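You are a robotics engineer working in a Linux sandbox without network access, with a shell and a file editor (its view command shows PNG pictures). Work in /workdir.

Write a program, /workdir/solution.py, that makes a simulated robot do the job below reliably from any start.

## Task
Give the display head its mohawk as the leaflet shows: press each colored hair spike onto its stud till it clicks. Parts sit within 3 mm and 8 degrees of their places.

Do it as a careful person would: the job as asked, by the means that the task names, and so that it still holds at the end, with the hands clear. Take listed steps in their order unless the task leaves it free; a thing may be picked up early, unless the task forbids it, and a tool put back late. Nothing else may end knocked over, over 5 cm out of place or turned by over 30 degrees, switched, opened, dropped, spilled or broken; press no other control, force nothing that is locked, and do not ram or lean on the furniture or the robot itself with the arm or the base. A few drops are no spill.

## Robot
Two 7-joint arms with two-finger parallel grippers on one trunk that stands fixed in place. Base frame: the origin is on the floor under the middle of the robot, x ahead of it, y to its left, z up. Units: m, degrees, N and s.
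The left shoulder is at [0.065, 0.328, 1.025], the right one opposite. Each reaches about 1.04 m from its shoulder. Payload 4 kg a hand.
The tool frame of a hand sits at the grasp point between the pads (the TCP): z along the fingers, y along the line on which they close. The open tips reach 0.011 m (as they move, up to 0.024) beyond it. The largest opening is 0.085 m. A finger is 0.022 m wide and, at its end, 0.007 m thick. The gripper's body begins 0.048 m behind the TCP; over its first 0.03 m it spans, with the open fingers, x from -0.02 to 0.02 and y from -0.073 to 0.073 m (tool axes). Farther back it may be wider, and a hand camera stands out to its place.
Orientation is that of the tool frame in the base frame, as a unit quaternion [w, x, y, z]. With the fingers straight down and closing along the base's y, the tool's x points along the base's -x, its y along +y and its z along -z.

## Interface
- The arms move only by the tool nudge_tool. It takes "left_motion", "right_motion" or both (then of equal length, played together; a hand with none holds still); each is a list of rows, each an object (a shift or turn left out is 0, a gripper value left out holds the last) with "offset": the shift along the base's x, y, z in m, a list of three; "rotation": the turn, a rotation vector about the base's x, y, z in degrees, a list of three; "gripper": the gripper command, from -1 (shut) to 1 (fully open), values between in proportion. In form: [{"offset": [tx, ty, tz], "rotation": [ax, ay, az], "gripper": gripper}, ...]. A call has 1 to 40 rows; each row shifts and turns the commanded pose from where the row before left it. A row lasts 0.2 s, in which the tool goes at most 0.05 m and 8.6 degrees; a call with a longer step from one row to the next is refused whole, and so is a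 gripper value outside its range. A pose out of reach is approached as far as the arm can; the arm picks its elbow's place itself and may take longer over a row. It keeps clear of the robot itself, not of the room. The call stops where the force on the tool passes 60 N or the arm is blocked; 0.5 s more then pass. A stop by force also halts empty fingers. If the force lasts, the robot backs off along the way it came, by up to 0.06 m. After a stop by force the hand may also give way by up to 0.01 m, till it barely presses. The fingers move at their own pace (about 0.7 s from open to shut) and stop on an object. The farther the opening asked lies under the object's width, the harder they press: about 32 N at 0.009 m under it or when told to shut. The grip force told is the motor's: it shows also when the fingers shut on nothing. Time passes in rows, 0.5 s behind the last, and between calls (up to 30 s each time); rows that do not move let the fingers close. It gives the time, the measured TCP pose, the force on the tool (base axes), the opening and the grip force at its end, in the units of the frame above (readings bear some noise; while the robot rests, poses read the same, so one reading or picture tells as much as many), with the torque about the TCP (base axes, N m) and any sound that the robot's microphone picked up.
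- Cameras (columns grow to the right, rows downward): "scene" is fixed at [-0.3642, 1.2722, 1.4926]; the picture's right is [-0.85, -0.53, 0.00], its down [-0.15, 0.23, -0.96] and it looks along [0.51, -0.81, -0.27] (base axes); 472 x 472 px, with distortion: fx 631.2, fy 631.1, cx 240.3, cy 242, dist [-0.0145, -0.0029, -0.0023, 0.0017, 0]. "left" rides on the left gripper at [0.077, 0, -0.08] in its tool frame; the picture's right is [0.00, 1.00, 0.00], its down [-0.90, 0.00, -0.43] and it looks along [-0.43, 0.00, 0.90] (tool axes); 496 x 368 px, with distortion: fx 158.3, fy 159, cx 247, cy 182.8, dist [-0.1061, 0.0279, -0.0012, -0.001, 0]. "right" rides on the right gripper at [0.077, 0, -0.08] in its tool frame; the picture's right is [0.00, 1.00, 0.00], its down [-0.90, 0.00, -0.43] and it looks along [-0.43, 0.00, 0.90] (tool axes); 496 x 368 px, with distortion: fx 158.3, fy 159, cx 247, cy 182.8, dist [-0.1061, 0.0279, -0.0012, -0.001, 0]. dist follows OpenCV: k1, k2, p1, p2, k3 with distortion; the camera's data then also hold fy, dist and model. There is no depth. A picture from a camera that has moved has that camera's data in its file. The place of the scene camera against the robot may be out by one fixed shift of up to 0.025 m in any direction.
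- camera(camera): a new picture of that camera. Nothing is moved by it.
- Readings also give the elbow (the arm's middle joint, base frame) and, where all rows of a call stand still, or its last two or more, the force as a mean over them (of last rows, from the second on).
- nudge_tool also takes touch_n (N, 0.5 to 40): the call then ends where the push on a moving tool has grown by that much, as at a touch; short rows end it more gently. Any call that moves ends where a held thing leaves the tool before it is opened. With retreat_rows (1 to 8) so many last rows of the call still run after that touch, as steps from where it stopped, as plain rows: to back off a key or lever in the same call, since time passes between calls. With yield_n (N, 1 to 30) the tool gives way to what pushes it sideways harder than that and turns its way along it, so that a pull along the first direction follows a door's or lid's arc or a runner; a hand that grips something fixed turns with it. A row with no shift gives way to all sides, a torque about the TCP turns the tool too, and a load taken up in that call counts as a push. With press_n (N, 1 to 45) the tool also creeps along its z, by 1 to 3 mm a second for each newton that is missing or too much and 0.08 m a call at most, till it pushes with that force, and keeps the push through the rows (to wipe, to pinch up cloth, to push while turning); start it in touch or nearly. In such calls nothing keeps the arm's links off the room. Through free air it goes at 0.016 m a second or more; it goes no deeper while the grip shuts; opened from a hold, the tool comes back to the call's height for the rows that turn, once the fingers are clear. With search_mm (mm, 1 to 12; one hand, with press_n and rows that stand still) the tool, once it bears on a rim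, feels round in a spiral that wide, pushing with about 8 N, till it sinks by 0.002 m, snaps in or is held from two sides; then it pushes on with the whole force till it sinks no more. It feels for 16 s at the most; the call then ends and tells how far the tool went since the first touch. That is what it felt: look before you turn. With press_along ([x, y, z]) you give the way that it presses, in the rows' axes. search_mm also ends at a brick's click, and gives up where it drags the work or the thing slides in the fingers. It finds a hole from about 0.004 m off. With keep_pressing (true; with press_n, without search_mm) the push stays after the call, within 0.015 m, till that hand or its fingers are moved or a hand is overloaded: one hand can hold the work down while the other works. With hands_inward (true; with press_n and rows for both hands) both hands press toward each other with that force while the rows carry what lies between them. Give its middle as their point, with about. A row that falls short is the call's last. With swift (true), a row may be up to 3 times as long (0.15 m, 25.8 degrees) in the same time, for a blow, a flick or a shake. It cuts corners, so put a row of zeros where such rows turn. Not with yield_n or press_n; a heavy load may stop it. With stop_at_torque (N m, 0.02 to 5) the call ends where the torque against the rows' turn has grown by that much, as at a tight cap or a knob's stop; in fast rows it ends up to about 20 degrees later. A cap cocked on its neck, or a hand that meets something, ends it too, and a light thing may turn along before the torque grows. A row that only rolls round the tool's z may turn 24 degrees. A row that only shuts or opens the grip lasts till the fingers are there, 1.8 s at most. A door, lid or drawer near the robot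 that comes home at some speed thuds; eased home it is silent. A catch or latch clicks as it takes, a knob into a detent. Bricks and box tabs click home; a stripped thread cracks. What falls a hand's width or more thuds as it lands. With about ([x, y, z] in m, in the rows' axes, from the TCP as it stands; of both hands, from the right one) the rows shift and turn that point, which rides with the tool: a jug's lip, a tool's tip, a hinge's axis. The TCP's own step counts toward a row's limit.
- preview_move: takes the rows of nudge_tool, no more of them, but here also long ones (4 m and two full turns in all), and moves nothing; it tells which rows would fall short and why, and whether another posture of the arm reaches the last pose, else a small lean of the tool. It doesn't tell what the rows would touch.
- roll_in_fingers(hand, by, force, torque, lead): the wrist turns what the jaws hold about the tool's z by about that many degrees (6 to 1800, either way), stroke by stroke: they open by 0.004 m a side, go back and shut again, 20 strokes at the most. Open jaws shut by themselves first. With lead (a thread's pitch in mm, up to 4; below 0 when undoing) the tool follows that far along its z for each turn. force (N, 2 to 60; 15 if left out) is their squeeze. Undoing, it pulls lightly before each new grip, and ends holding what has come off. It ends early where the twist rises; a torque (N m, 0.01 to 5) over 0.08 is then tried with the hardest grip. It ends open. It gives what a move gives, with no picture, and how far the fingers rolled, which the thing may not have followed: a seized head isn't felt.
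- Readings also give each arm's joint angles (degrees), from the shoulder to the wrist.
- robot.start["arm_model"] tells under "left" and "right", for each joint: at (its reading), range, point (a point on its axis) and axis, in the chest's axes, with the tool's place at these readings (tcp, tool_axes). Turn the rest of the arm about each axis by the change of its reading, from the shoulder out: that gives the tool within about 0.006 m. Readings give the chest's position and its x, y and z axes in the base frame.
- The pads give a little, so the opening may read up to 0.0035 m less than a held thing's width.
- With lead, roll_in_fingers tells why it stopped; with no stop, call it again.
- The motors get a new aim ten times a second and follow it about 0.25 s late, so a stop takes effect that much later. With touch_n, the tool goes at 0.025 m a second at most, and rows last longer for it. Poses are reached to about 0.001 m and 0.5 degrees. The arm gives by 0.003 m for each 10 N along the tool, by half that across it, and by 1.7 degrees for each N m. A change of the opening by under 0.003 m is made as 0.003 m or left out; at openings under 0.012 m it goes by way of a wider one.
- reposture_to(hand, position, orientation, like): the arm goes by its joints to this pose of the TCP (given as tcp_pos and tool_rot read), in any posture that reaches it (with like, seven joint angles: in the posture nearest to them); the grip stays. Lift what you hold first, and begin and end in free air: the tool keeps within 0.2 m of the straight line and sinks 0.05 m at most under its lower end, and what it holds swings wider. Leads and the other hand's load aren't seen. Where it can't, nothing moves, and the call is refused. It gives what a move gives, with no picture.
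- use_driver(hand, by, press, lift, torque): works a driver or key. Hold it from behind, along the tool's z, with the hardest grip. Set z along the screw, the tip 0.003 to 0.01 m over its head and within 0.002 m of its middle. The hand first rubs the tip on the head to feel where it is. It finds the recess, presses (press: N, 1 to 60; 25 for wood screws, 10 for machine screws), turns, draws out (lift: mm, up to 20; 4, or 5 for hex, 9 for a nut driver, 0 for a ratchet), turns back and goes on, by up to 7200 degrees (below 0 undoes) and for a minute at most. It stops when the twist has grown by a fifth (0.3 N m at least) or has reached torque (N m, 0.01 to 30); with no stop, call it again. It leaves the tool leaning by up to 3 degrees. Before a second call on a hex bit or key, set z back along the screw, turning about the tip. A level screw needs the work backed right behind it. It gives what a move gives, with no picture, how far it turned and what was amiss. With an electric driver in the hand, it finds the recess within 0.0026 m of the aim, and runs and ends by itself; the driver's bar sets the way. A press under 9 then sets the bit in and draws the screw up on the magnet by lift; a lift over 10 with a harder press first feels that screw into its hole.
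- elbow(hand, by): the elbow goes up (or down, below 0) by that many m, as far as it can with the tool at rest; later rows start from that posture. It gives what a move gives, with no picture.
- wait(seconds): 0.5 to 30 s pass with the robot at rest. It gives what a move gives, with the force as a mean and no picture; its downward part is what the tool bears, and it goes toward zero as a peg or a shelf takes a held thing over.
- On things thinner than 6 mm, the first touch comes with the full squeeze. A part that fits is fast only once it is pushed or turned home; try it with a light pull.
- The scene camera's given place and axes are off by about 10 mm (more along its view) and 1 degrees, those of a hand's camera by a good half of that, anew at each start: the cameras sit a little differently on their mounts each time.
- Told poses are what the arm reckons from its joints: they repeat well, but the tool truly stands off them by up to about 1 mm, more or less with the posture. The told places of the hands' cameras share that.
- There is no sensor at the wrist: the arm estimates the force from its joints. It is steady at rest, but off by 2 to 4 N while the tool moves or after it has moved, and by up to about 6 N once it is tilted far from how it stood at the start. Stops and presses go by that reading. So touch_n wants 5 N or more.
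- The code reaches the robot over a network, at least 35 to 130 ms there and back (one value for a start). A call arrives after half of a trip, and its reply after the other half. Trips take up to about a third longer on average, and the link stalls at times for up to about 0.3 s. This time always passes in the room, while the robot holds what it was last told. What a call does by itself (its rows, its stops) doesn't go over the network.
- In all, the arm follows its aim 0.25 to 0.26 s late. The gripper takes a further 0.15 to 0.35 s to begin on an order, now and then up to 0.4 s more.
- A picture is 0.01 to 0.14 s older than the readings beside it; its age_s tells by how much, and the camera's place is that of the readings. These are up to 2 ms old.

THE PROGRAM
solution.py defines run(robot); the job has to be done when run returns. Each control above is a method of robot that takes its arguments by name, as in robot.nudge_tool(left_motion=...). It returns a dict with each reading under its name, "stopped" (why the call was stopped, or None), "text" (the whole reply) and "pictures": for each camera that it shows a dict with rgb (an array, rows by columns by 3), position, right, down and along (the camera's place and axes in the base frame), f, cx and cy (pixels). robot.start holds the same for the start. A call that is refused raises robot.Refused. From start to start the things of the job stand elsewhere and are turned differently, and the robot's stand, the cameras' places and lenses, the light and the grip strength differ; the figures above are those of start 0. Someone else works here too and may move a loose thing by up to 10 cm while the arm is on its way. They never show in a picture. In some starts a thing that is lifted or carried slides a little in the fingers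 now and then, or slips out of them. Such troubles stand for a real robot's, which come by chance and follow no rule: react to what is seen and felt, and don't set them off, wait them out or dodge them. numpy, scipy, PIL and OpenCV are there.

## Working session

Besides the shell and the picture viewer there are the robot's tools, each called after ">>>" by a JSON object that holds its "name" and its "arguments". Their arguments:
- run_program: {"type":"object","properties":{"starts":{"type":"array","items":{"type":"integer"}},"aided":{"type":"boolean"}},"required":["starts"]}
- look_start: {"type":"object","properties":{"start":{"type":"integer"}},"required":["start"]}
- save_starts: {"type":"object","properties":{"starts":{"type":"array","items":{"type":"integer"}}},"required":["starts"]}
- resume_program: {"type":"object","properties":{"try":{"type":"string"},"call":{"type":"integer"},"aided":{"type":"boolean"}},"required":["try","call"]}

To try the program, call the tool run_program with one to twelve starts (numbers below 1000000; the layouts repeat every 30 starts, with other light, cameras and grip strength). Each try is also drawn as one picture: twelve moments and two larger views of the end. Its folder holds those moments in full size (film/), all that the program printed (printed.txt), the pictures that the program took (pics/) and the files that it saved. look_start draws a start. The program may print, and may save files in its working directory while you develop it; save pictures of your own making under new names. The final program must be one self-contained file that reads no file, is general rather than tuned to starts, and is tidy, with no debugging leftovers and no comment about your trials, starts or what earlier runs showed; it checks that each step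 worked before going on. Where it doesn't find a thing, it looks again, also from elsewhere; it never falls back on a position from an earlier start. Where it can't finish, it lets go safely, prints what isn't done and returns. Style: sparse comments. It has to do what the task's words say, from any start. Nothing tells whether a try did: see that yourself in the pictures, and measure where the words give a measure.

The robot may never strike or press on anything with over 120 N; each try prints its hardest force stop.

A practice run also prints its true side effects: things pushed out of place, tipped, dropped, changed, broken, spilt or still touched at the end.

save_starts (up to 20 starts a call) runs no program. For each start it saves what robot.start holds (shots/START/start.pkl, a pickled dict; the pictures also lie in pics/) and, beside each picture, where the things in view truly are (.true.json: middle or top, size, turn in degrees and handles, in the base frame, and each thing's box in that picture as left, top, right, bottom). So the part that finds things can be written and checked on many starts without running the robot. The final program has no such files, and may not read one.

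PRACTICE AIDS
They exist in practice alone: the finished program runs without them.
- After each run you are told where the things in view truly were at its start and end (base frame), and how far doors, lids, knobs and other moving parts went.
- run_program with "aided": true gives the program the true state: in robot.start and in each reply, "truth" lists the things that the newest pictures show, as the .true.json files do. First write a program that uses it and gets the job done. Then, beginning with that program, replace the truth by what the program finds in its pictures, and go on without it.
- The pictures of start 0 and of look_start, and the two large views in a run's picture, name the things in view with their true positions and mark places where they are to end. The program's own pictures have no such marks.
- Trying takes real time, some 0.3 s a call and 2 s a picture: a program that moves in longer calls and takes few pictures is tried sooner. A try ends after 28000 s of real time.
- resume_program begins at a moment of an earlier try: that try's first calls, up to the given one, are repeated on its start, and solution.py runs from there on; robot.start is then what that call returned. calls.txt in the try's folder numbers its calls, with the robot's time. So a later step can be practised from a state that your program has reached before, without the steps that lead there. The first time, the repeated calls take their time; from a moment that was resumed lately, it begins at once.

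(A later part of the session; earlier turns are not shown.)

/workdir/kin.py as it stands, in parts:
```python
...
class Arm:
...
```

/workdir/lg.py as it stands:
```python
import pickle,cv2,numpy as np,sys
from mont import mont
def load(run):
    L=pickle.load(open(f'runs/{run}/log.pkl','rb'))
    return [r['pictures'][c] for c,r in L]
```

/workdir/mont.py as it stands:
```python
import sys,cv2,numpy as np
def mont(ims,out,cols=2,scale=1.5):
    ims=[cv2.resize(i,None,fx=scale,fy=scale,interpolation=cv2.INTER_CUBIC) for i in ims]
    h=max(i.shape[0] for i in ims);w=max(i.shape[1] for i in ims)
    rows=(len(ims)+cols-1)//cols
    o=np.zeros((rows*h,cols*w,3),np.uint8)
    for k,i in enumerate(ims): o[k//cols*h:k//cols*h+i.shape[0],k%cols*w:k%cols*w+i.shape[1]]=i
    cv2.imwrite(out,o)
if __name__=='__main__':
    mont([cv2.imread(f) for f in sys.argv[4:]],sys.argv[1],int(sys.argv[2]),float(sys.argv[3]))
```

View /workdir/tmp/a.png

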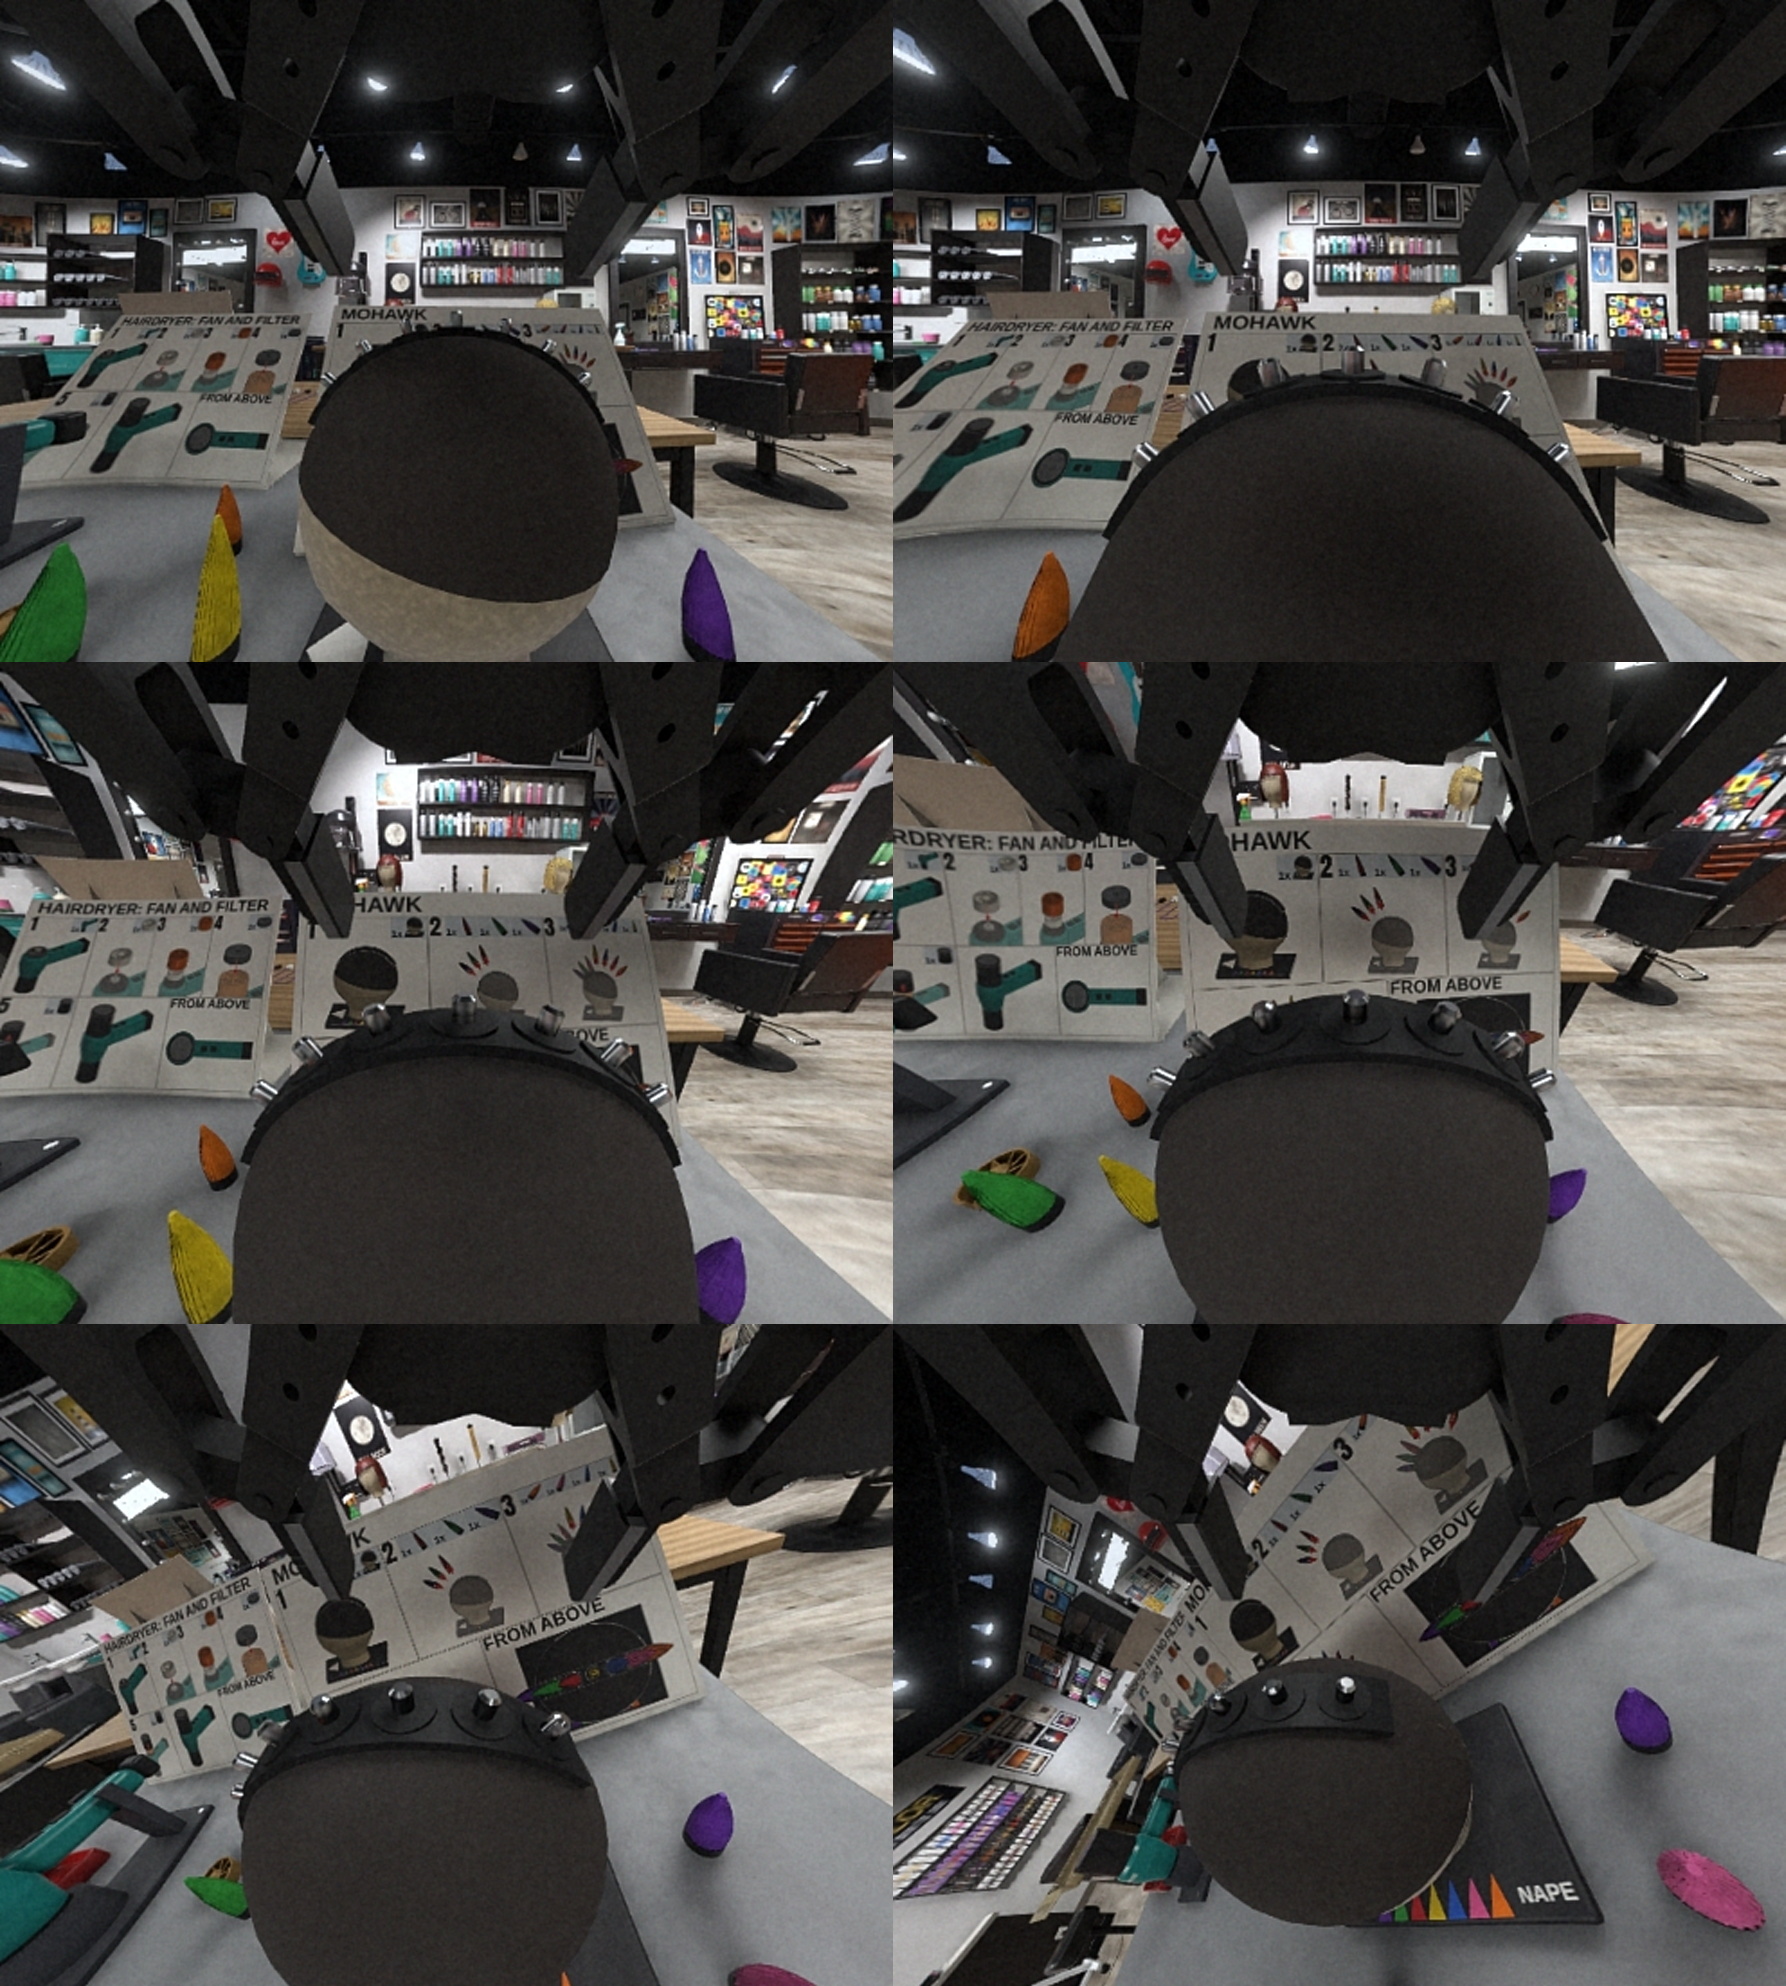

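View /workdir/tmp/b.png

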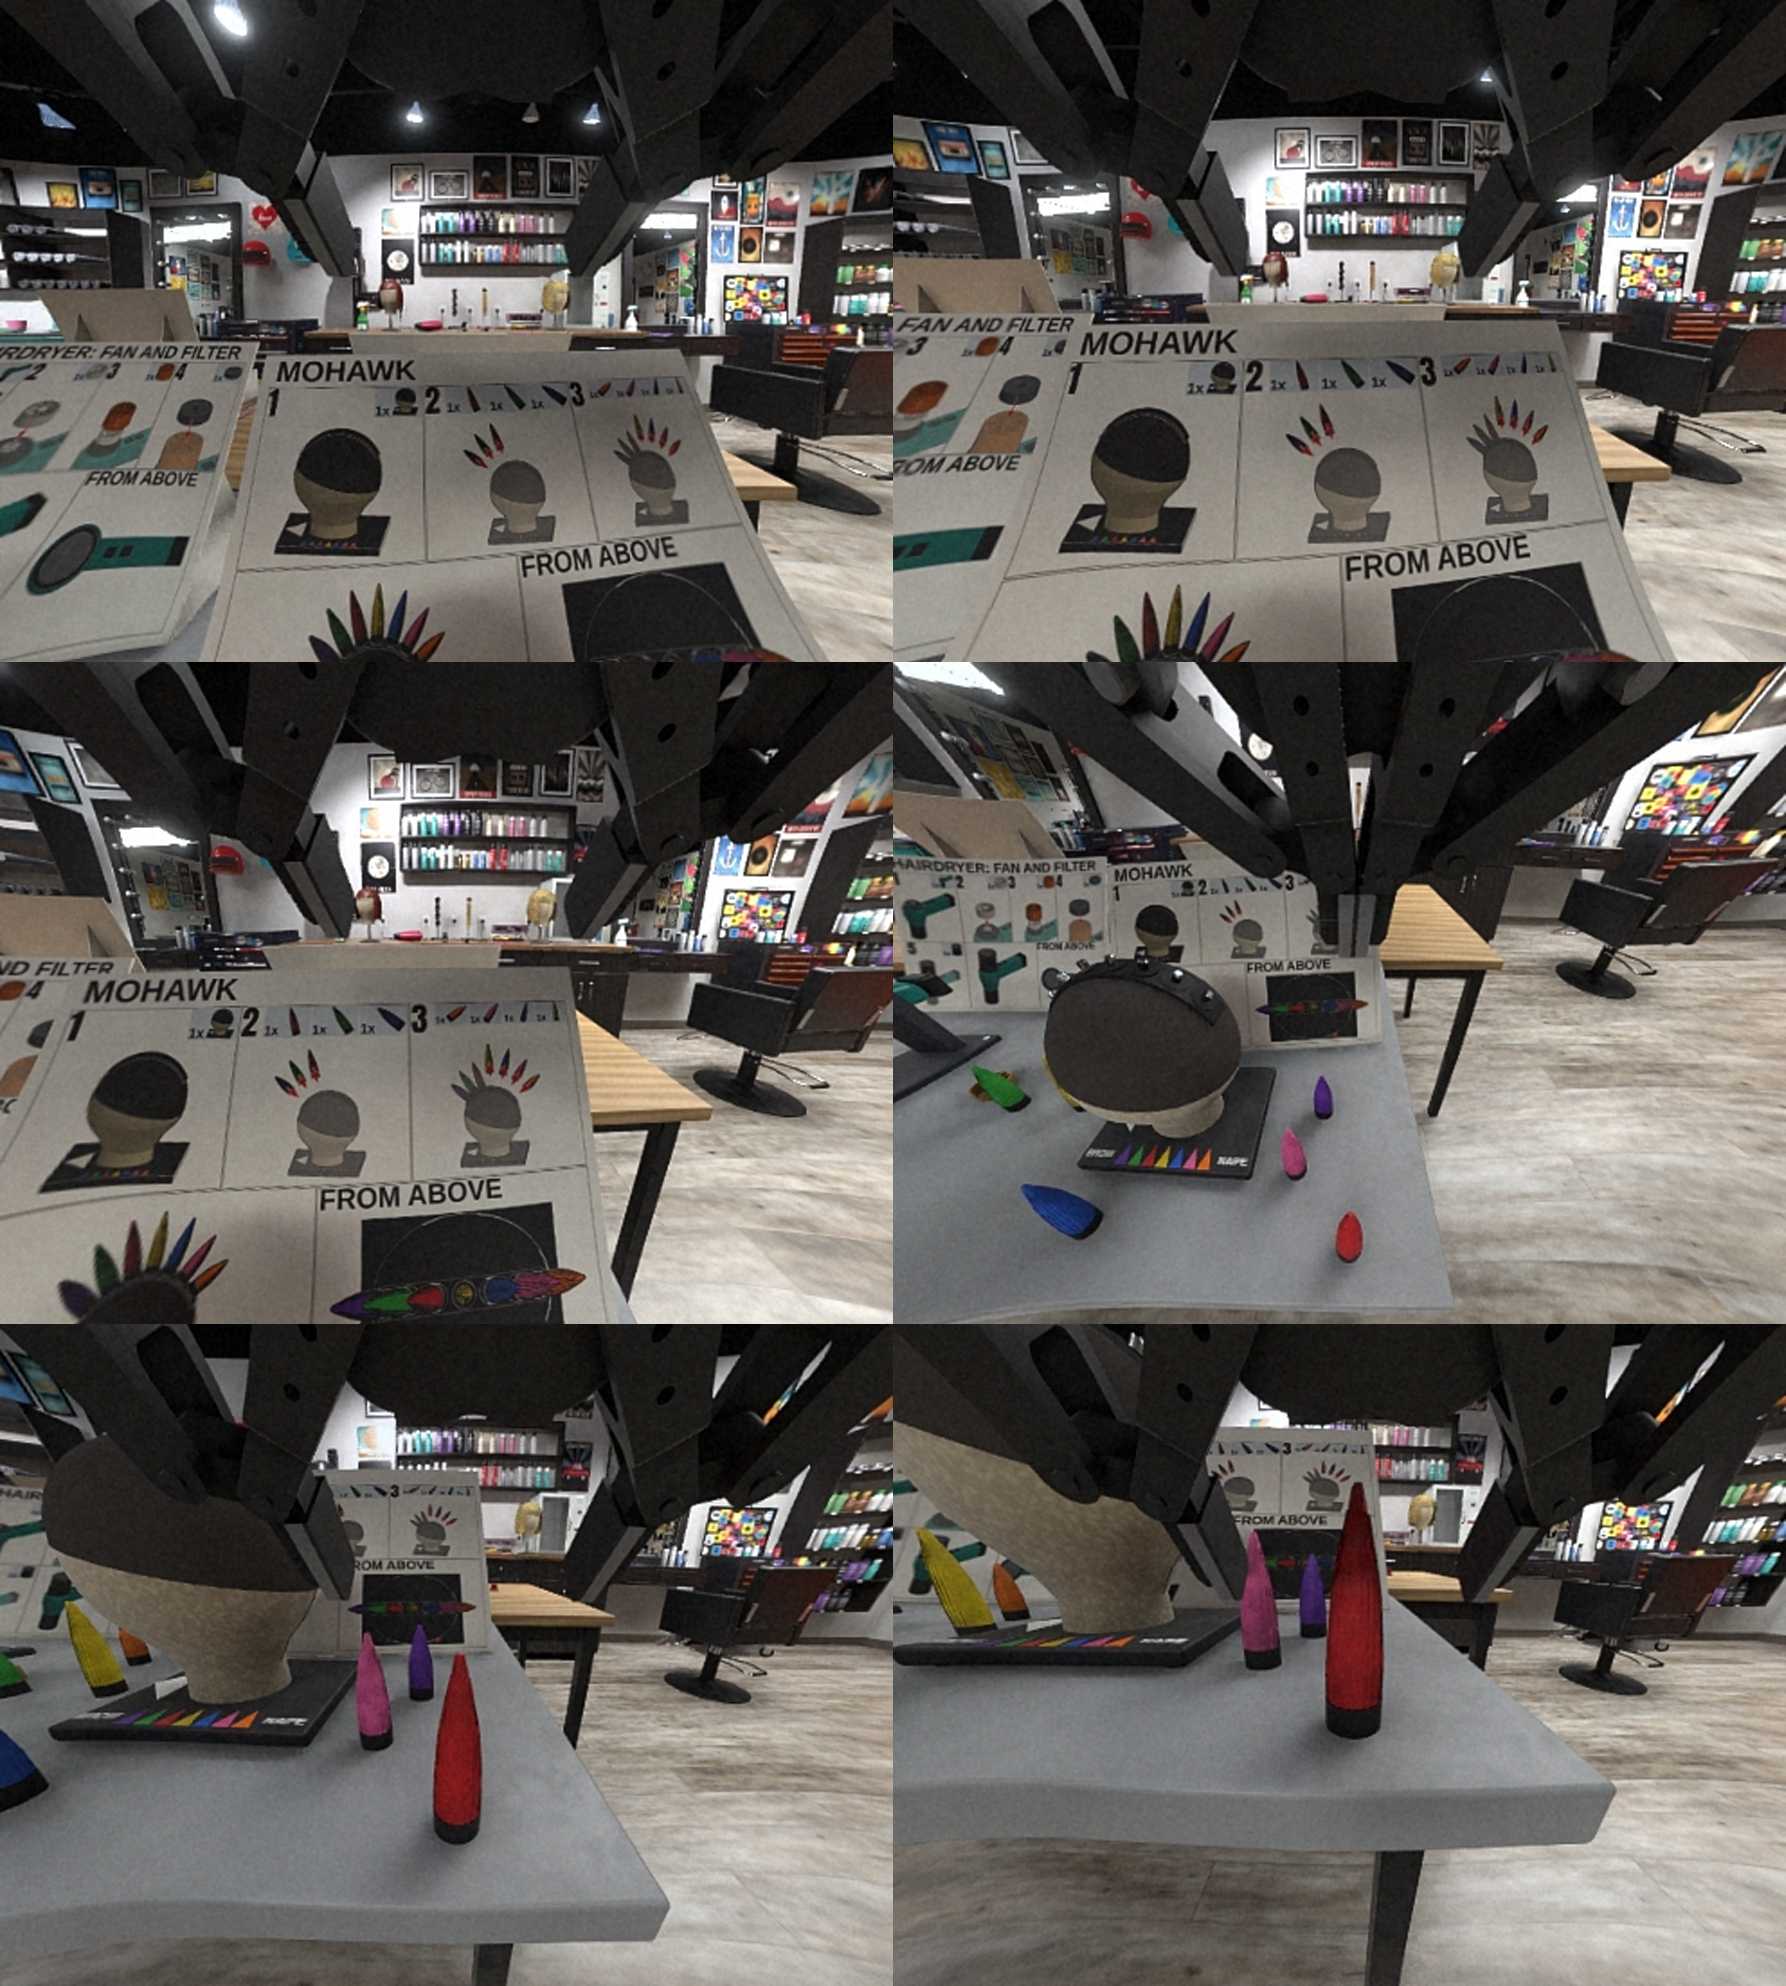

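```bash
cd /workdir; cat > geo.py <<'E'
import numpy as np,cv2,pickle
from scipy.spatial.transform import Rotation as Rot
np.set_printoptions(precision=4,suppress=True,linewidth=160)
def quat(q): return Rot.from_quat([q[1],q[2],q[3],q[0]]).as_matrix()
def campose(p,mount=None):
    R=np.array([p['right'],p['down'],p['along']]).T
    u,_,v=np.linalg.svd(R);R=u@v
    t=np.array(p['position'])
    if mount is not None:
        t=t+R@mount[:3]; R=R@cv2.Rodrigues(np.array(mount[3:6],float))[0]
    return R,t
def K(p): return np.array([[p['f'],0,p['cx']],[0,p['fy'],p['cy']],[0,0,1]])
def projc(p,X):
    x=X[...,0]/X[...,2];y=X[...,1]/X[...,2];k1,k2,p1,p2,k3=p['dist'];r=x*x+y*y
    g=1+k1*r+k2*r*r+k3*r**3
    return np.stack([p['f']*(x*g+2*p1*x*y+p2*(r+2*x*x))+p['cx'],p['fy']*(y*g+p1*(r+2*y*y)+2*p2*x*y)+p['cy']],-1)
def proj(p,X,mount=None):
    R,t=campose(p,mount); return projc(p,(np.asarray(X)-t)@R)
def undist(p,uv):
    uv=np.asarray(uv,float).reshape(-1,1,2)
    n=cv2.undistortPointsIter(uv,K(p),np.array(p['dist'],float),None,None,(3,60,1e-9)).reshape(-1,2)
    d=np.c_[n,np.ones(len(n))]; return d/np.linalg.norm(d,axis=1)[:,None]
E
python3 - <<'E'
from geo import *
import kin
for s in list(range(12))+[30,60]:
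    st=pickle.load(open(f'shots/{s}/start.pkl','rb'))
    o=[]
    for h in ('left','right'):
        a=kin.Arm(st,h)
        R,t=campose(st['pictures'][h]); Rt=quat(st[h+'_tool_rot'])
        o+= [Rt.T@(t-st[h+'_tcp_pos'])*1000,a.R.T@(t-a.t)*1000,np.round(Rot.from_matrix(a.R.T@R).as_euler('xyz',degrees=True),2)]
    print(s,*[np.round(x,2) for x in o],st['pictures']['left']['f'],st['pictures']['left']['dist'],st['pictures']['right']['cx'])
E
```

```text
0 [ 77.28   0.41 -80.11] [ 77.18   0.53 -80.11] [-25.47  -0.02  90.  ] [ 78.    -1.86 -80.3 ] [ 77.89  -1.77 -80.38] [-25.49  -0.    90.01] 158.3 [-0.1061  0.0279 -0.0012 -0.001   0.    ] 247.0
1 [ 77.14   0.7  -79.95] [ 76.91   0.31 -79.9 ] [-25.42   0.02  89.96] [ 77.74  -1.92 -80.55] [ 77.35  -2.02 -80.28] [-25.43   0.01  89.94] 158.3 [-0.1061  0.0279 -0.0012 -0.001   0.    ] 247.0
2 [ 76.4   0.4 -78.5] [ 76.21   0.53 -78.4 ] [-25.52  -0.03  89.98] [ 78.1  -1.8 -80.5] [ 77.86  -1.71 -80.31] [-25.53  -0.03  89.96] 158.3 [-0.1061  0.0279 -0.0012 -0.001   0.    ] 247.0
3 [ 76.84   0.5  -80.15] [ 76.97   0.34 -79.95] [-25.5    0.04  90.02] [ 77.6   -2.04 -80.2 ] [ 77.81  -2.06 -80.16] [-25.52   0.03  90.  ] 158.3 [-0.1061  0.0279 -0.0012 -0.001   0.    ] 247.0
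4 [ 77.1   0.4 -79.9] [ 77.19   0.21 -79.91] [-25.45   0.02  90.02] [ 78.    -1.84 -80.6 ] [ 77.94  -2.09 -80.46] [-25.47   0.01  90.  ] 158.3 [-0.1061  0.0279 -0.0012 -0.001   0.    ] 247.0
5 [ 76.84   0.19 -80.25] [ 76.9    0.15 -80.19] [-25.48   0.11  90.11] [ 77.9   -1.54 -80.6 ] [ 77.7   -1.93 -80.6 ] [-25.49   0.09  90.1 ] 158.3 [-0.1061  0.0279 -0.0012 -0.001   0.    ] 247.0
6 [ 76.9   0.3 -80.3] [ 76.77   0.38 -80.23] [-25.48  -0.05  90.04] [ 78.04  -2.12 -80.45] [ 77.94  -1.99 -80.55] [-25.47  -0.04  90.04] 158.3 [-0.1061  0.0279 -0.0012 -0.001   0.    ] 247.0
7 [ 77.14   0.65 -79.85] [ 77.29   0.49 -80.11] [-25.46   0.12  90.  ] [ 77.7   -1.94 -80.2 ] [ 77.81  -1.95 -80.39] [-25.46   0.11  89.99] 158.3 [-0.1061  0.0279 -0.0012 -0.001   0.    ] 247.0
8 [ 77.2   0.2 -79.8] [ 76.87   0.41 -79.9 ] [-25.43   0.04  90.06] [ 77.6  -2.2 -80.4] [ 77.63  -1.86 -80.44] [-25.43   0.03  90.08] 158.3 [-0.1061  0.0279 -0.0012 -0.001   0.    ] 247.0
9 [ 76.68   0.3  -80.01] [ 77.06   0.31 -80.11] [-25.39   0.04  89.93] [ 77.86  -2.06 -80.24] [ 77.89  -1.95 -80.38] [-25.38   0.03  89.93] 158.3 [-0.1061  0.0279 -0.0012 -0.001   0.    ] 247.0
10 [ 77.34   0.29 -80.06] [ 76.92   0.38 -80.1 ] [-25.5   -0.04  90.08] [ 78.    -2.04 -80.2 ] [ 77.8   -1.94 -80.49] [-25.51  -0.02  90.06] 158.3 [-0.1061  0.0279 -0.0012 -0.001   0.    ] 247.0
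11 [ 77.    0.4 -79.9] [ 77.16   0.17 -80.05] [-25.54  -0.03  90.12] [ 77.64  -1.92 -80.25] [ 77.74  -1.97 -80.42] [-25.55  -0.01  90.12] 158.3 [-0.1061  0.0279 -0.0012 -0.001   0.    ] 247.0
30 [ 77.     0.55 -80.  ] [ 77.     0.35 -80.18] [-25.5    0.03  89.95] [ 77.74  -1.6  -80.36] [ 77.95  -1.57 -80.42] [-25.52   0.03  89.96] 158.3 [-0.1061  0.0279 -0.0012 -0.001   0.    ] 247.0
60 [ 76.94   0.35 -80.25] [ 77.11   0.39 -80.19] [-25.46  -0.02  89.99] [ 78.16  -1.94 -80.25] [ 78.03  -1.82 -80.31] [-25.47  -0.03  89.99] 158.3 [-0.1061  0.0279 -0.0012 -0.001   0.    ] 247.0
```

```bash
cd /workdir; cat > ba.py <<'E'
from geo import *
from lg import load
from scipy.optimize import least_squares
import sys,time
def feats(p,up=2):
    g=cv2.cvtColor(p['rgb'],cv2.COLOR_RGB2GRAY)
    s=cv2.SIFT_create(contrastThreshold=0.025,enable_precise_upscale=True)
    k,d=s.detectAndCompute(g,None)
    uv=np.array([x.pt for x in k]);sz=np.array([x.size for x in k])
    d=np.sqrt(d/d.sum(1,keepdims=True))
    ok=(sz<12)
    return uv[ok],d[ok]
def pairs(P):
    F=[feats(p) for p in P];out=[]
    D=[undist(p,f[0]) for p,f in zip(P,F)]
    for i in range(len(P)):
        for j in range(i):
            Ri,ti=campose(P[i]);Rj,tj=campose(P[j])
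            if np.linalg.norm(ti-tj)<0.02: continue
            S=F[i][1]@F[j][1].T
            b=S.argmax(1);srt=np.sort(S,1)
            ok=(np.sqrt(2-2*srt[:,-1].clip(0,1))<0.75*np.sqrt(2-2*srt[:,-2].clip(0,1)))&(S.argmax(0)[b]==np.arange(len(b)))
            a=np.nonzero(ok)[0];b=b[ok]
            ok=np.linalg.norm(F[i][0][a]-F[j][0][b],axis=1)>2
            a=a[ok];b=b[ok]
            out+=[(i,j,*D[i][x],*D[j][y]) for x,y in zip(a,b)]
    return np.array(out)
def epi(P,M,mount,dv=None):
    C=[campose(p,mount) for p in P]
    R=np.array([c[0] for c in C]);t=np.array([c[1] for c in C])
    if dv is not None:
        R=Rot.from_rotvec(dv[:,3:]).as_matrix()@R;t=t+dv[:,:3]
    i=M[:,0].astype(int);j=M[:,1].astype(int)
    a=np.einsum('nij,nj->ni',R[i],M[:,2:5]);b=np.einsum('nij,nj->ni',R[j],M[:,5:8]);B=t[j]-t[i]
    na=np.cross(B,a);nb=np.cross(B,b)
    e=(na*b).sum(1)/np.sqrt((na**2).sum(1)+(nb**2).sum(1))
    c=(a*b).sum(1);d=((B*a).sum(1)-c*(B*b).sum(1))/(1-c*c+1e-12)
    return e*158,d
if __name__=='__main__':
    P=load(sys.argv[1]);t0=time.time();M=pairs(P);print(len(M),time.time()-t0)
    e,d=epi(P,M,np.zeros(6));M=M[abs(e)<8];print(len(M))
    r=least_squares(lambda m:epi(P,M,m)[0],np.zeros(6),loss='cauchy',f_scale=0.5,x_scale=0.005)
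    e,d=epi(P,M,r.x);print(r.x[:3]*1000,np.degrees(r.x[3:]),np.median(abs(e)))
    for lo,hi in((0,.2),(.2,.5),(.5,1.2),(1.2,2.5),(2.5,100)):
        k=(d>lo)&(d<hi);print(lo,hi,k.sum(),np.median(abs(e[k])))
    M=M[abs(e)<2];n=len(P)
    def f(x):
        dv=x[6:].reshape(n,6)
        e=epi(P,M,x[:6],dv)[0]/0.3
        return np.r_[np.sign(e)*np.sqrt(np.log1p(e*e)),(dv/[.0003,.0003,.0003,.001,.001,.001]).ravel()*3]
    r=least_squares(f,np.r_[r.x,np.zeros(6*n)],x_scale=0.001,max_nfev=30)
    dv=r.x[6:].reshape(n,6)
    e,d=epi(P,M,r.x[:6],dv);print(r.x[:3]*1000,np.degrees(r.x[3:6]),np.median(abs(e)))
    print(np.c_[dv[:,:3]*1000,np.degrees(dv[:,3:])].round(2))
    pickle.dump((r.x[:6],dv),open(f'tmp/mount_{sys.argv[1]}.pkl','wb'))
E
python3 ba.py 005_start12; python3 ba.py 004_start12
```

```text
16721 1.803534746170044
15307
[7.192  2.8072 5.1422] [-0.2562 -0.1697 -0.0397] 0.1535526324892372
0 0.2 66 2.8061125906793256
0.2 0.5 3657 0.20201769478350093
0.5 1.2 2989 0.14443065407425354
1.2 2.5 1873 0.1729312604562908
2.5 100 6557 0.13042579692528536
[7.2012 2.931  5.2742] [-0.2672 -0.1977 -0.1283] 0.10021037937874319
[[-0.05  0.03 -0.18 -0.    0.07 -0.02]
 [-0.11  0.08  0.03  0.01 -0.01  0.01]
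 [ 0.   -0.07 -0.15 -0.01  0.   -0.01]
 [-0.01  0.1  -0.11 -0.02  0.03  0.03]
 [ 0.06 -0.12 -0.08 -0.02  0.02 -0.  ]
 [-0.06 -0.04  0.06 -0.01 -0.    0.01]
 [-0.03  0.1   0.01  0.   -0.    0.02]
 [ 0.03 -0.   -0.09  0.01  0.   -0.02]
 [ 0.3  -0.27  0.42  0.01 -0.02 -0.18]
 [-0.22  0.38 -0.09  0.03  0.04  0.06]
 [-0.02  0.1  -0.05  0.03 -0.02  0.07]
 [-0.   -0.49 -0.1  -0.04  0.   -0.01]
 [ 0.04  0.12  0.15  0.04 -0.05  0.04]
 [ 0.06 -0.04  0.14  0.01 -0.08  0.02]
 [ 0.03  0.06  0.03 -0.   -0.02  0.01]
 [ 0.01  0.07  0.01  0.    0.    0.01]
 [-0.03 -0.07  0.01 -0.    0.02 -0.01]
 [ 0.02 -0.02 -0.02  0.01 -0.    0.01]
 [-0.01  0.08 -0.01 -0.01 -0.01  0.01]]
2564 0.4718642234802246
2349
[-30.3157   3.932    5.3346] [-0.3098 -0.188  -0.0873] 0.12317934078641504
0 0.2 8 1.5918557232184298
0.2 0.5 302 0.17970405312644283
0.5 1.2 438 0.13775046796948737
1.2 2.5 1313 0.11708225124161523
2.5 100 274 0.08490492621184625
[-34.5862   3.8365   5.7949] [-0.2409 -0.2173 -0.1088] 0.11768427215970523
[[ 0.    0.01 -0.    0.   -0.01 -0.01]
 [ 0.    0.01  0.02  0.    0.    0.01]
 [-0.   -0.02  0.01  0.    0.01  0.01]
 [-0.   -0.05 -0.02 -0.01  0.01 -0.  ]
 [ 0.01 -0.02  0.01 -0.   -0.    0.  ]
 [-0.   -0.04  0.01 -0.01 -0.   -0.  ]
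 [-0.    0.02  0.02  0.    0.    0.01]
 [ 0.02 -0.01 -0.03  0.01 -0.02 -0.01]
 [-0.03 -0.01 -0.   -0.01  0.01  0.  ]
 [ 0.01  0.11  0.    0.01  0.    0.01]]
```

```bash
cd /workdir; cat > rect.py <<'E'
from geo import *
from lg import load,mont
def plane(p,mount,O,U,V,us,vs,gain=1.0):
    X=O+us[None,:,None]*U+vs[:,None,None]*V
    uv=proj(p,X,mount).astype(np.float32)
    im=cv2.remap(p['rgb'],uv[...,0],uv[...,1],cv2.INTER_CUBIC)
    return np.ascontiguousarray((255*(im/255.)**gain).astype(np.uint8)[:,:,::-1])
def grid(im,us,vs,step=0.01,col=(0,255,255)):
    o=im.copy()
    for u in np.arange(np.ceil(us.min()/step),us.max()/step):
        x=int(round(np.interp(u*step,np.sort(us),np.argsort(us))));cv2.line(o,(x,0),(x,im.shape[0]),col,1);cv2.putText(im,str(int(round(u*step*1000))),(x+1,10),0,0.35,col);cv2.putText(o,str(int(round(u*step*1000))),(x+1,10),0,0.35,col)
    for v in np.arange(np.ceil(vs.min()/step),vs.max()/step):
        y=int(round(np.interp(v*step,np.sort(vs),np.argsort(vs))));cv2.line(o,(0,y),(im.shape[1],y),col,1);cv2.putText(im,str(int(round(v*step*1000))),(0,y-1),0,0.35,col);cv2.putText(o,str(int(round(v*step*1000))),(0,y-1),0,0.35,col)
    return cv2.addWeighted(o,0.3,im,0.7,0)
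E
python3 - <<'E'
from rect import *
P=load('005_start12');m,dv=pickle.load(open('tmp/mount_005_start12.pkl','rb'))
H=Rot.from_euler('z',1,degrees=True).as_matrix();O=np.array([0.653,-0.022,0.74])
us=np.arange(-0.1,0.1,0.000125);vs=np.arange(0.23,0.16,-0.000125)
mont([grid(plane(P[i],m,O,-H[:,1],H[:,2],us,vs,0.6),us,vs) for i in (1,2,3)],'tmp/a.png',1,1)
E
```

```text
(no output)
```

View /workdir/tmp/a.png

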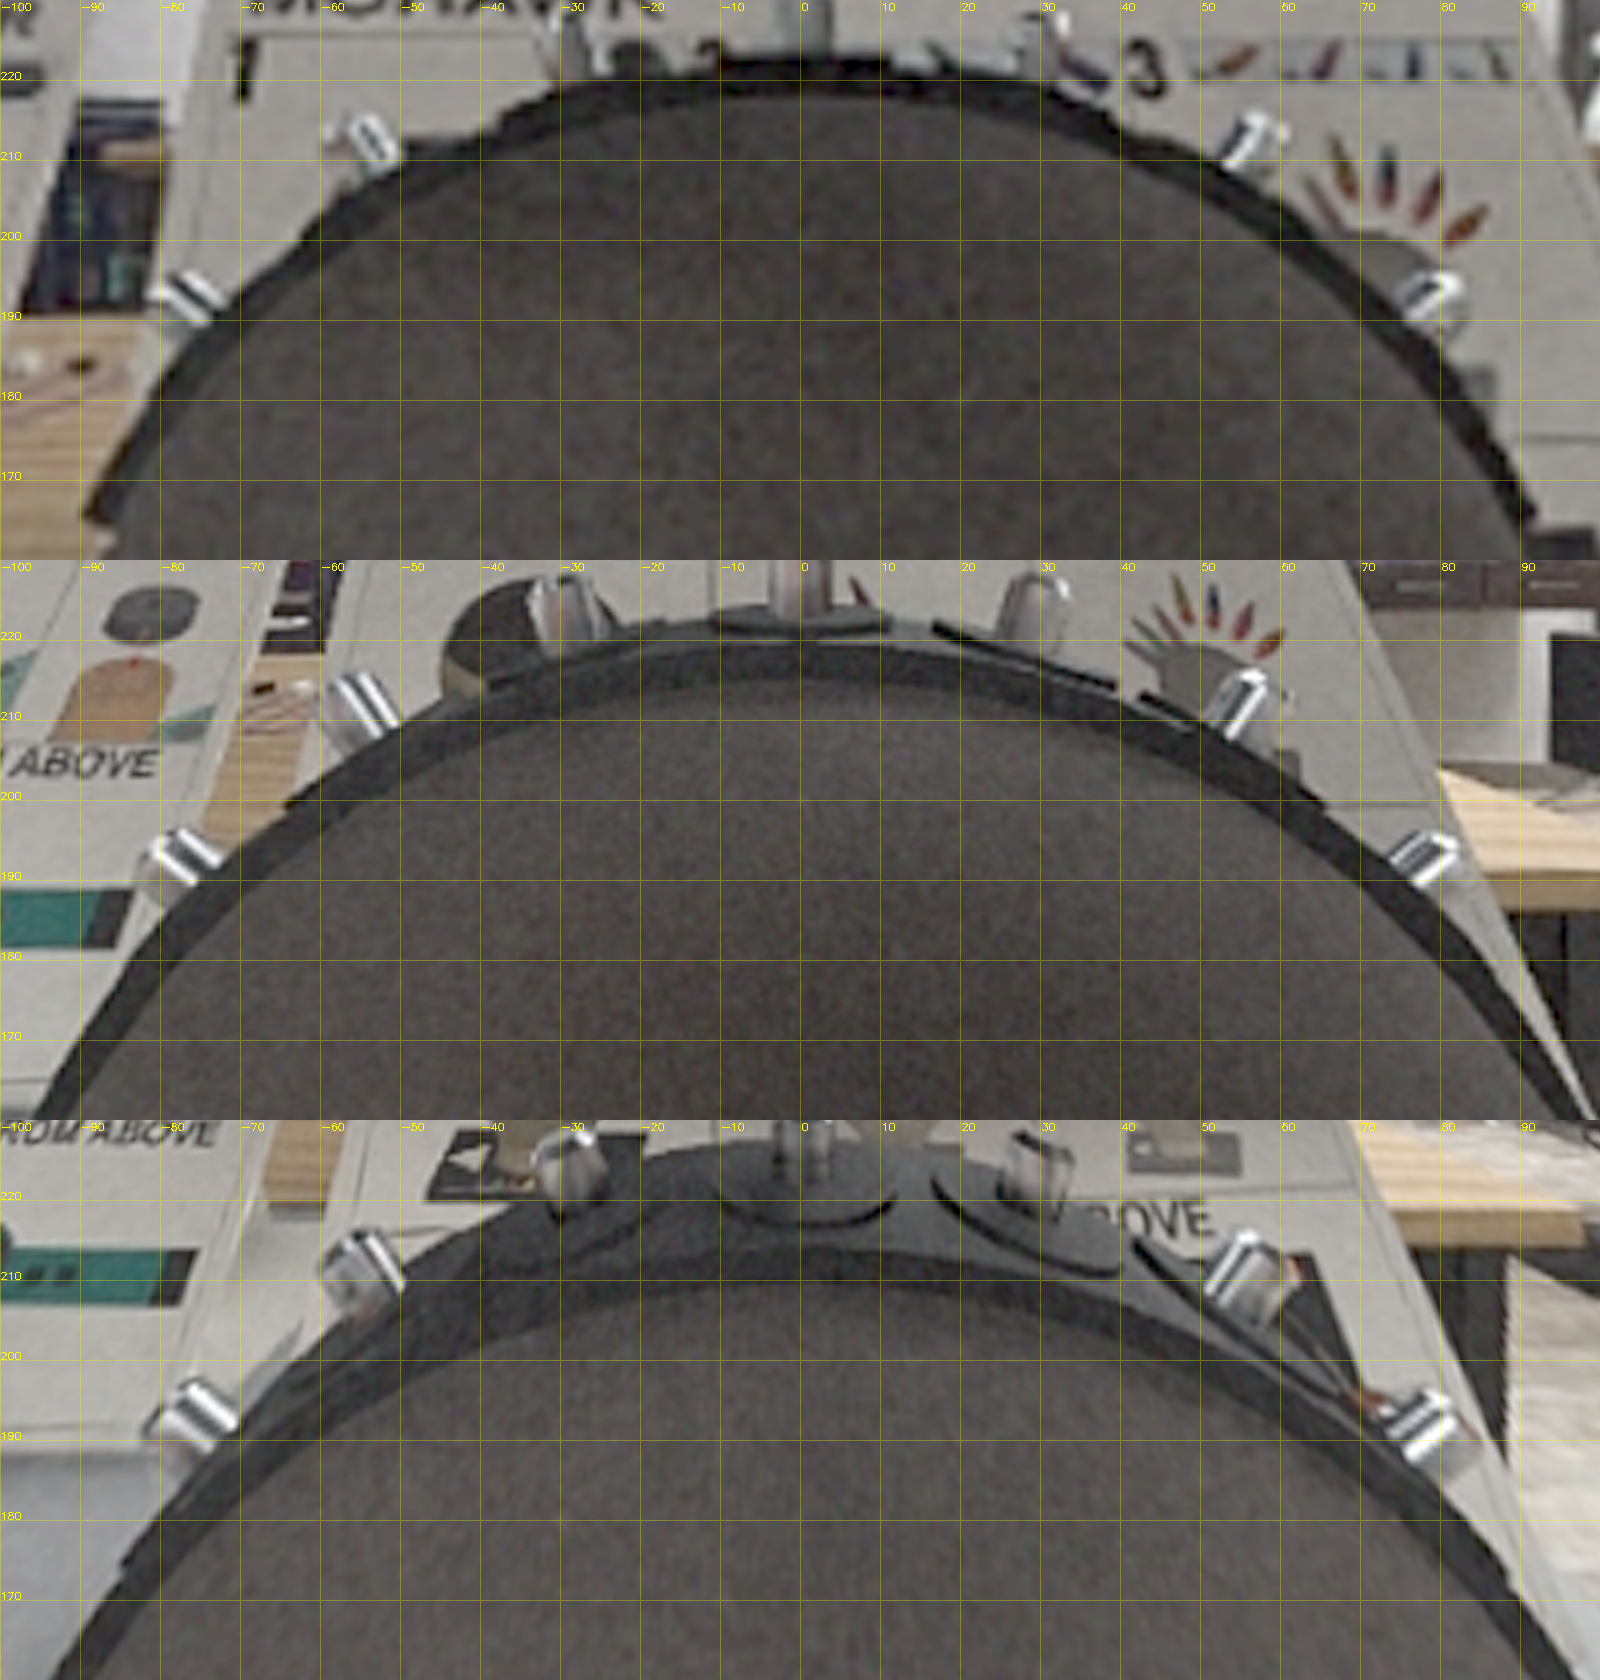

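```bash
cd /workdir; python3 - <<'E'
from rect import *
P=load('005_start12');m,dv=pickle.load(open('tmp/mount_005_start12.pkl','rb'))
H=Rot.from_euler('z',1,degrees=True).as_matrix();O=np.array([0.653,-0.022,0.74])
ims=[]
us=np.arange(-0.02,0.02,0.000125);vs=np.arange(0.1,-0.01,-0.000125)
for i,c in ((17,(.525,-.225)),(16,(.525,-.225)),(17,(.594,-.168)),(16,(.594,-.168)),(1,(.66,.14))):
    c=np.r_[c,.74];d=c-campose(P[i],m)[1];d[2]=0;d/=np.linalg.norm(d)
    ims.append(grid(plane(P[i],m,c,np.cross(d,[0,0,1]),H[:,2],us,vs,0.7),us,vs))
mont(ims,'tmp/a.png',5,1)
us=np.arange(-0.11,0.11,0.00015);vs=np.arange(-0.02,-0.09,-0.00015)
mont([grid(plane(P[i],m,O+[0,0,0.012],-H[:,1],H[:,0],us,vs,0.7),us,vs) for i in (13,18,6)],'tmp/b.png',1,1)
E
```

```text
(no output)
```

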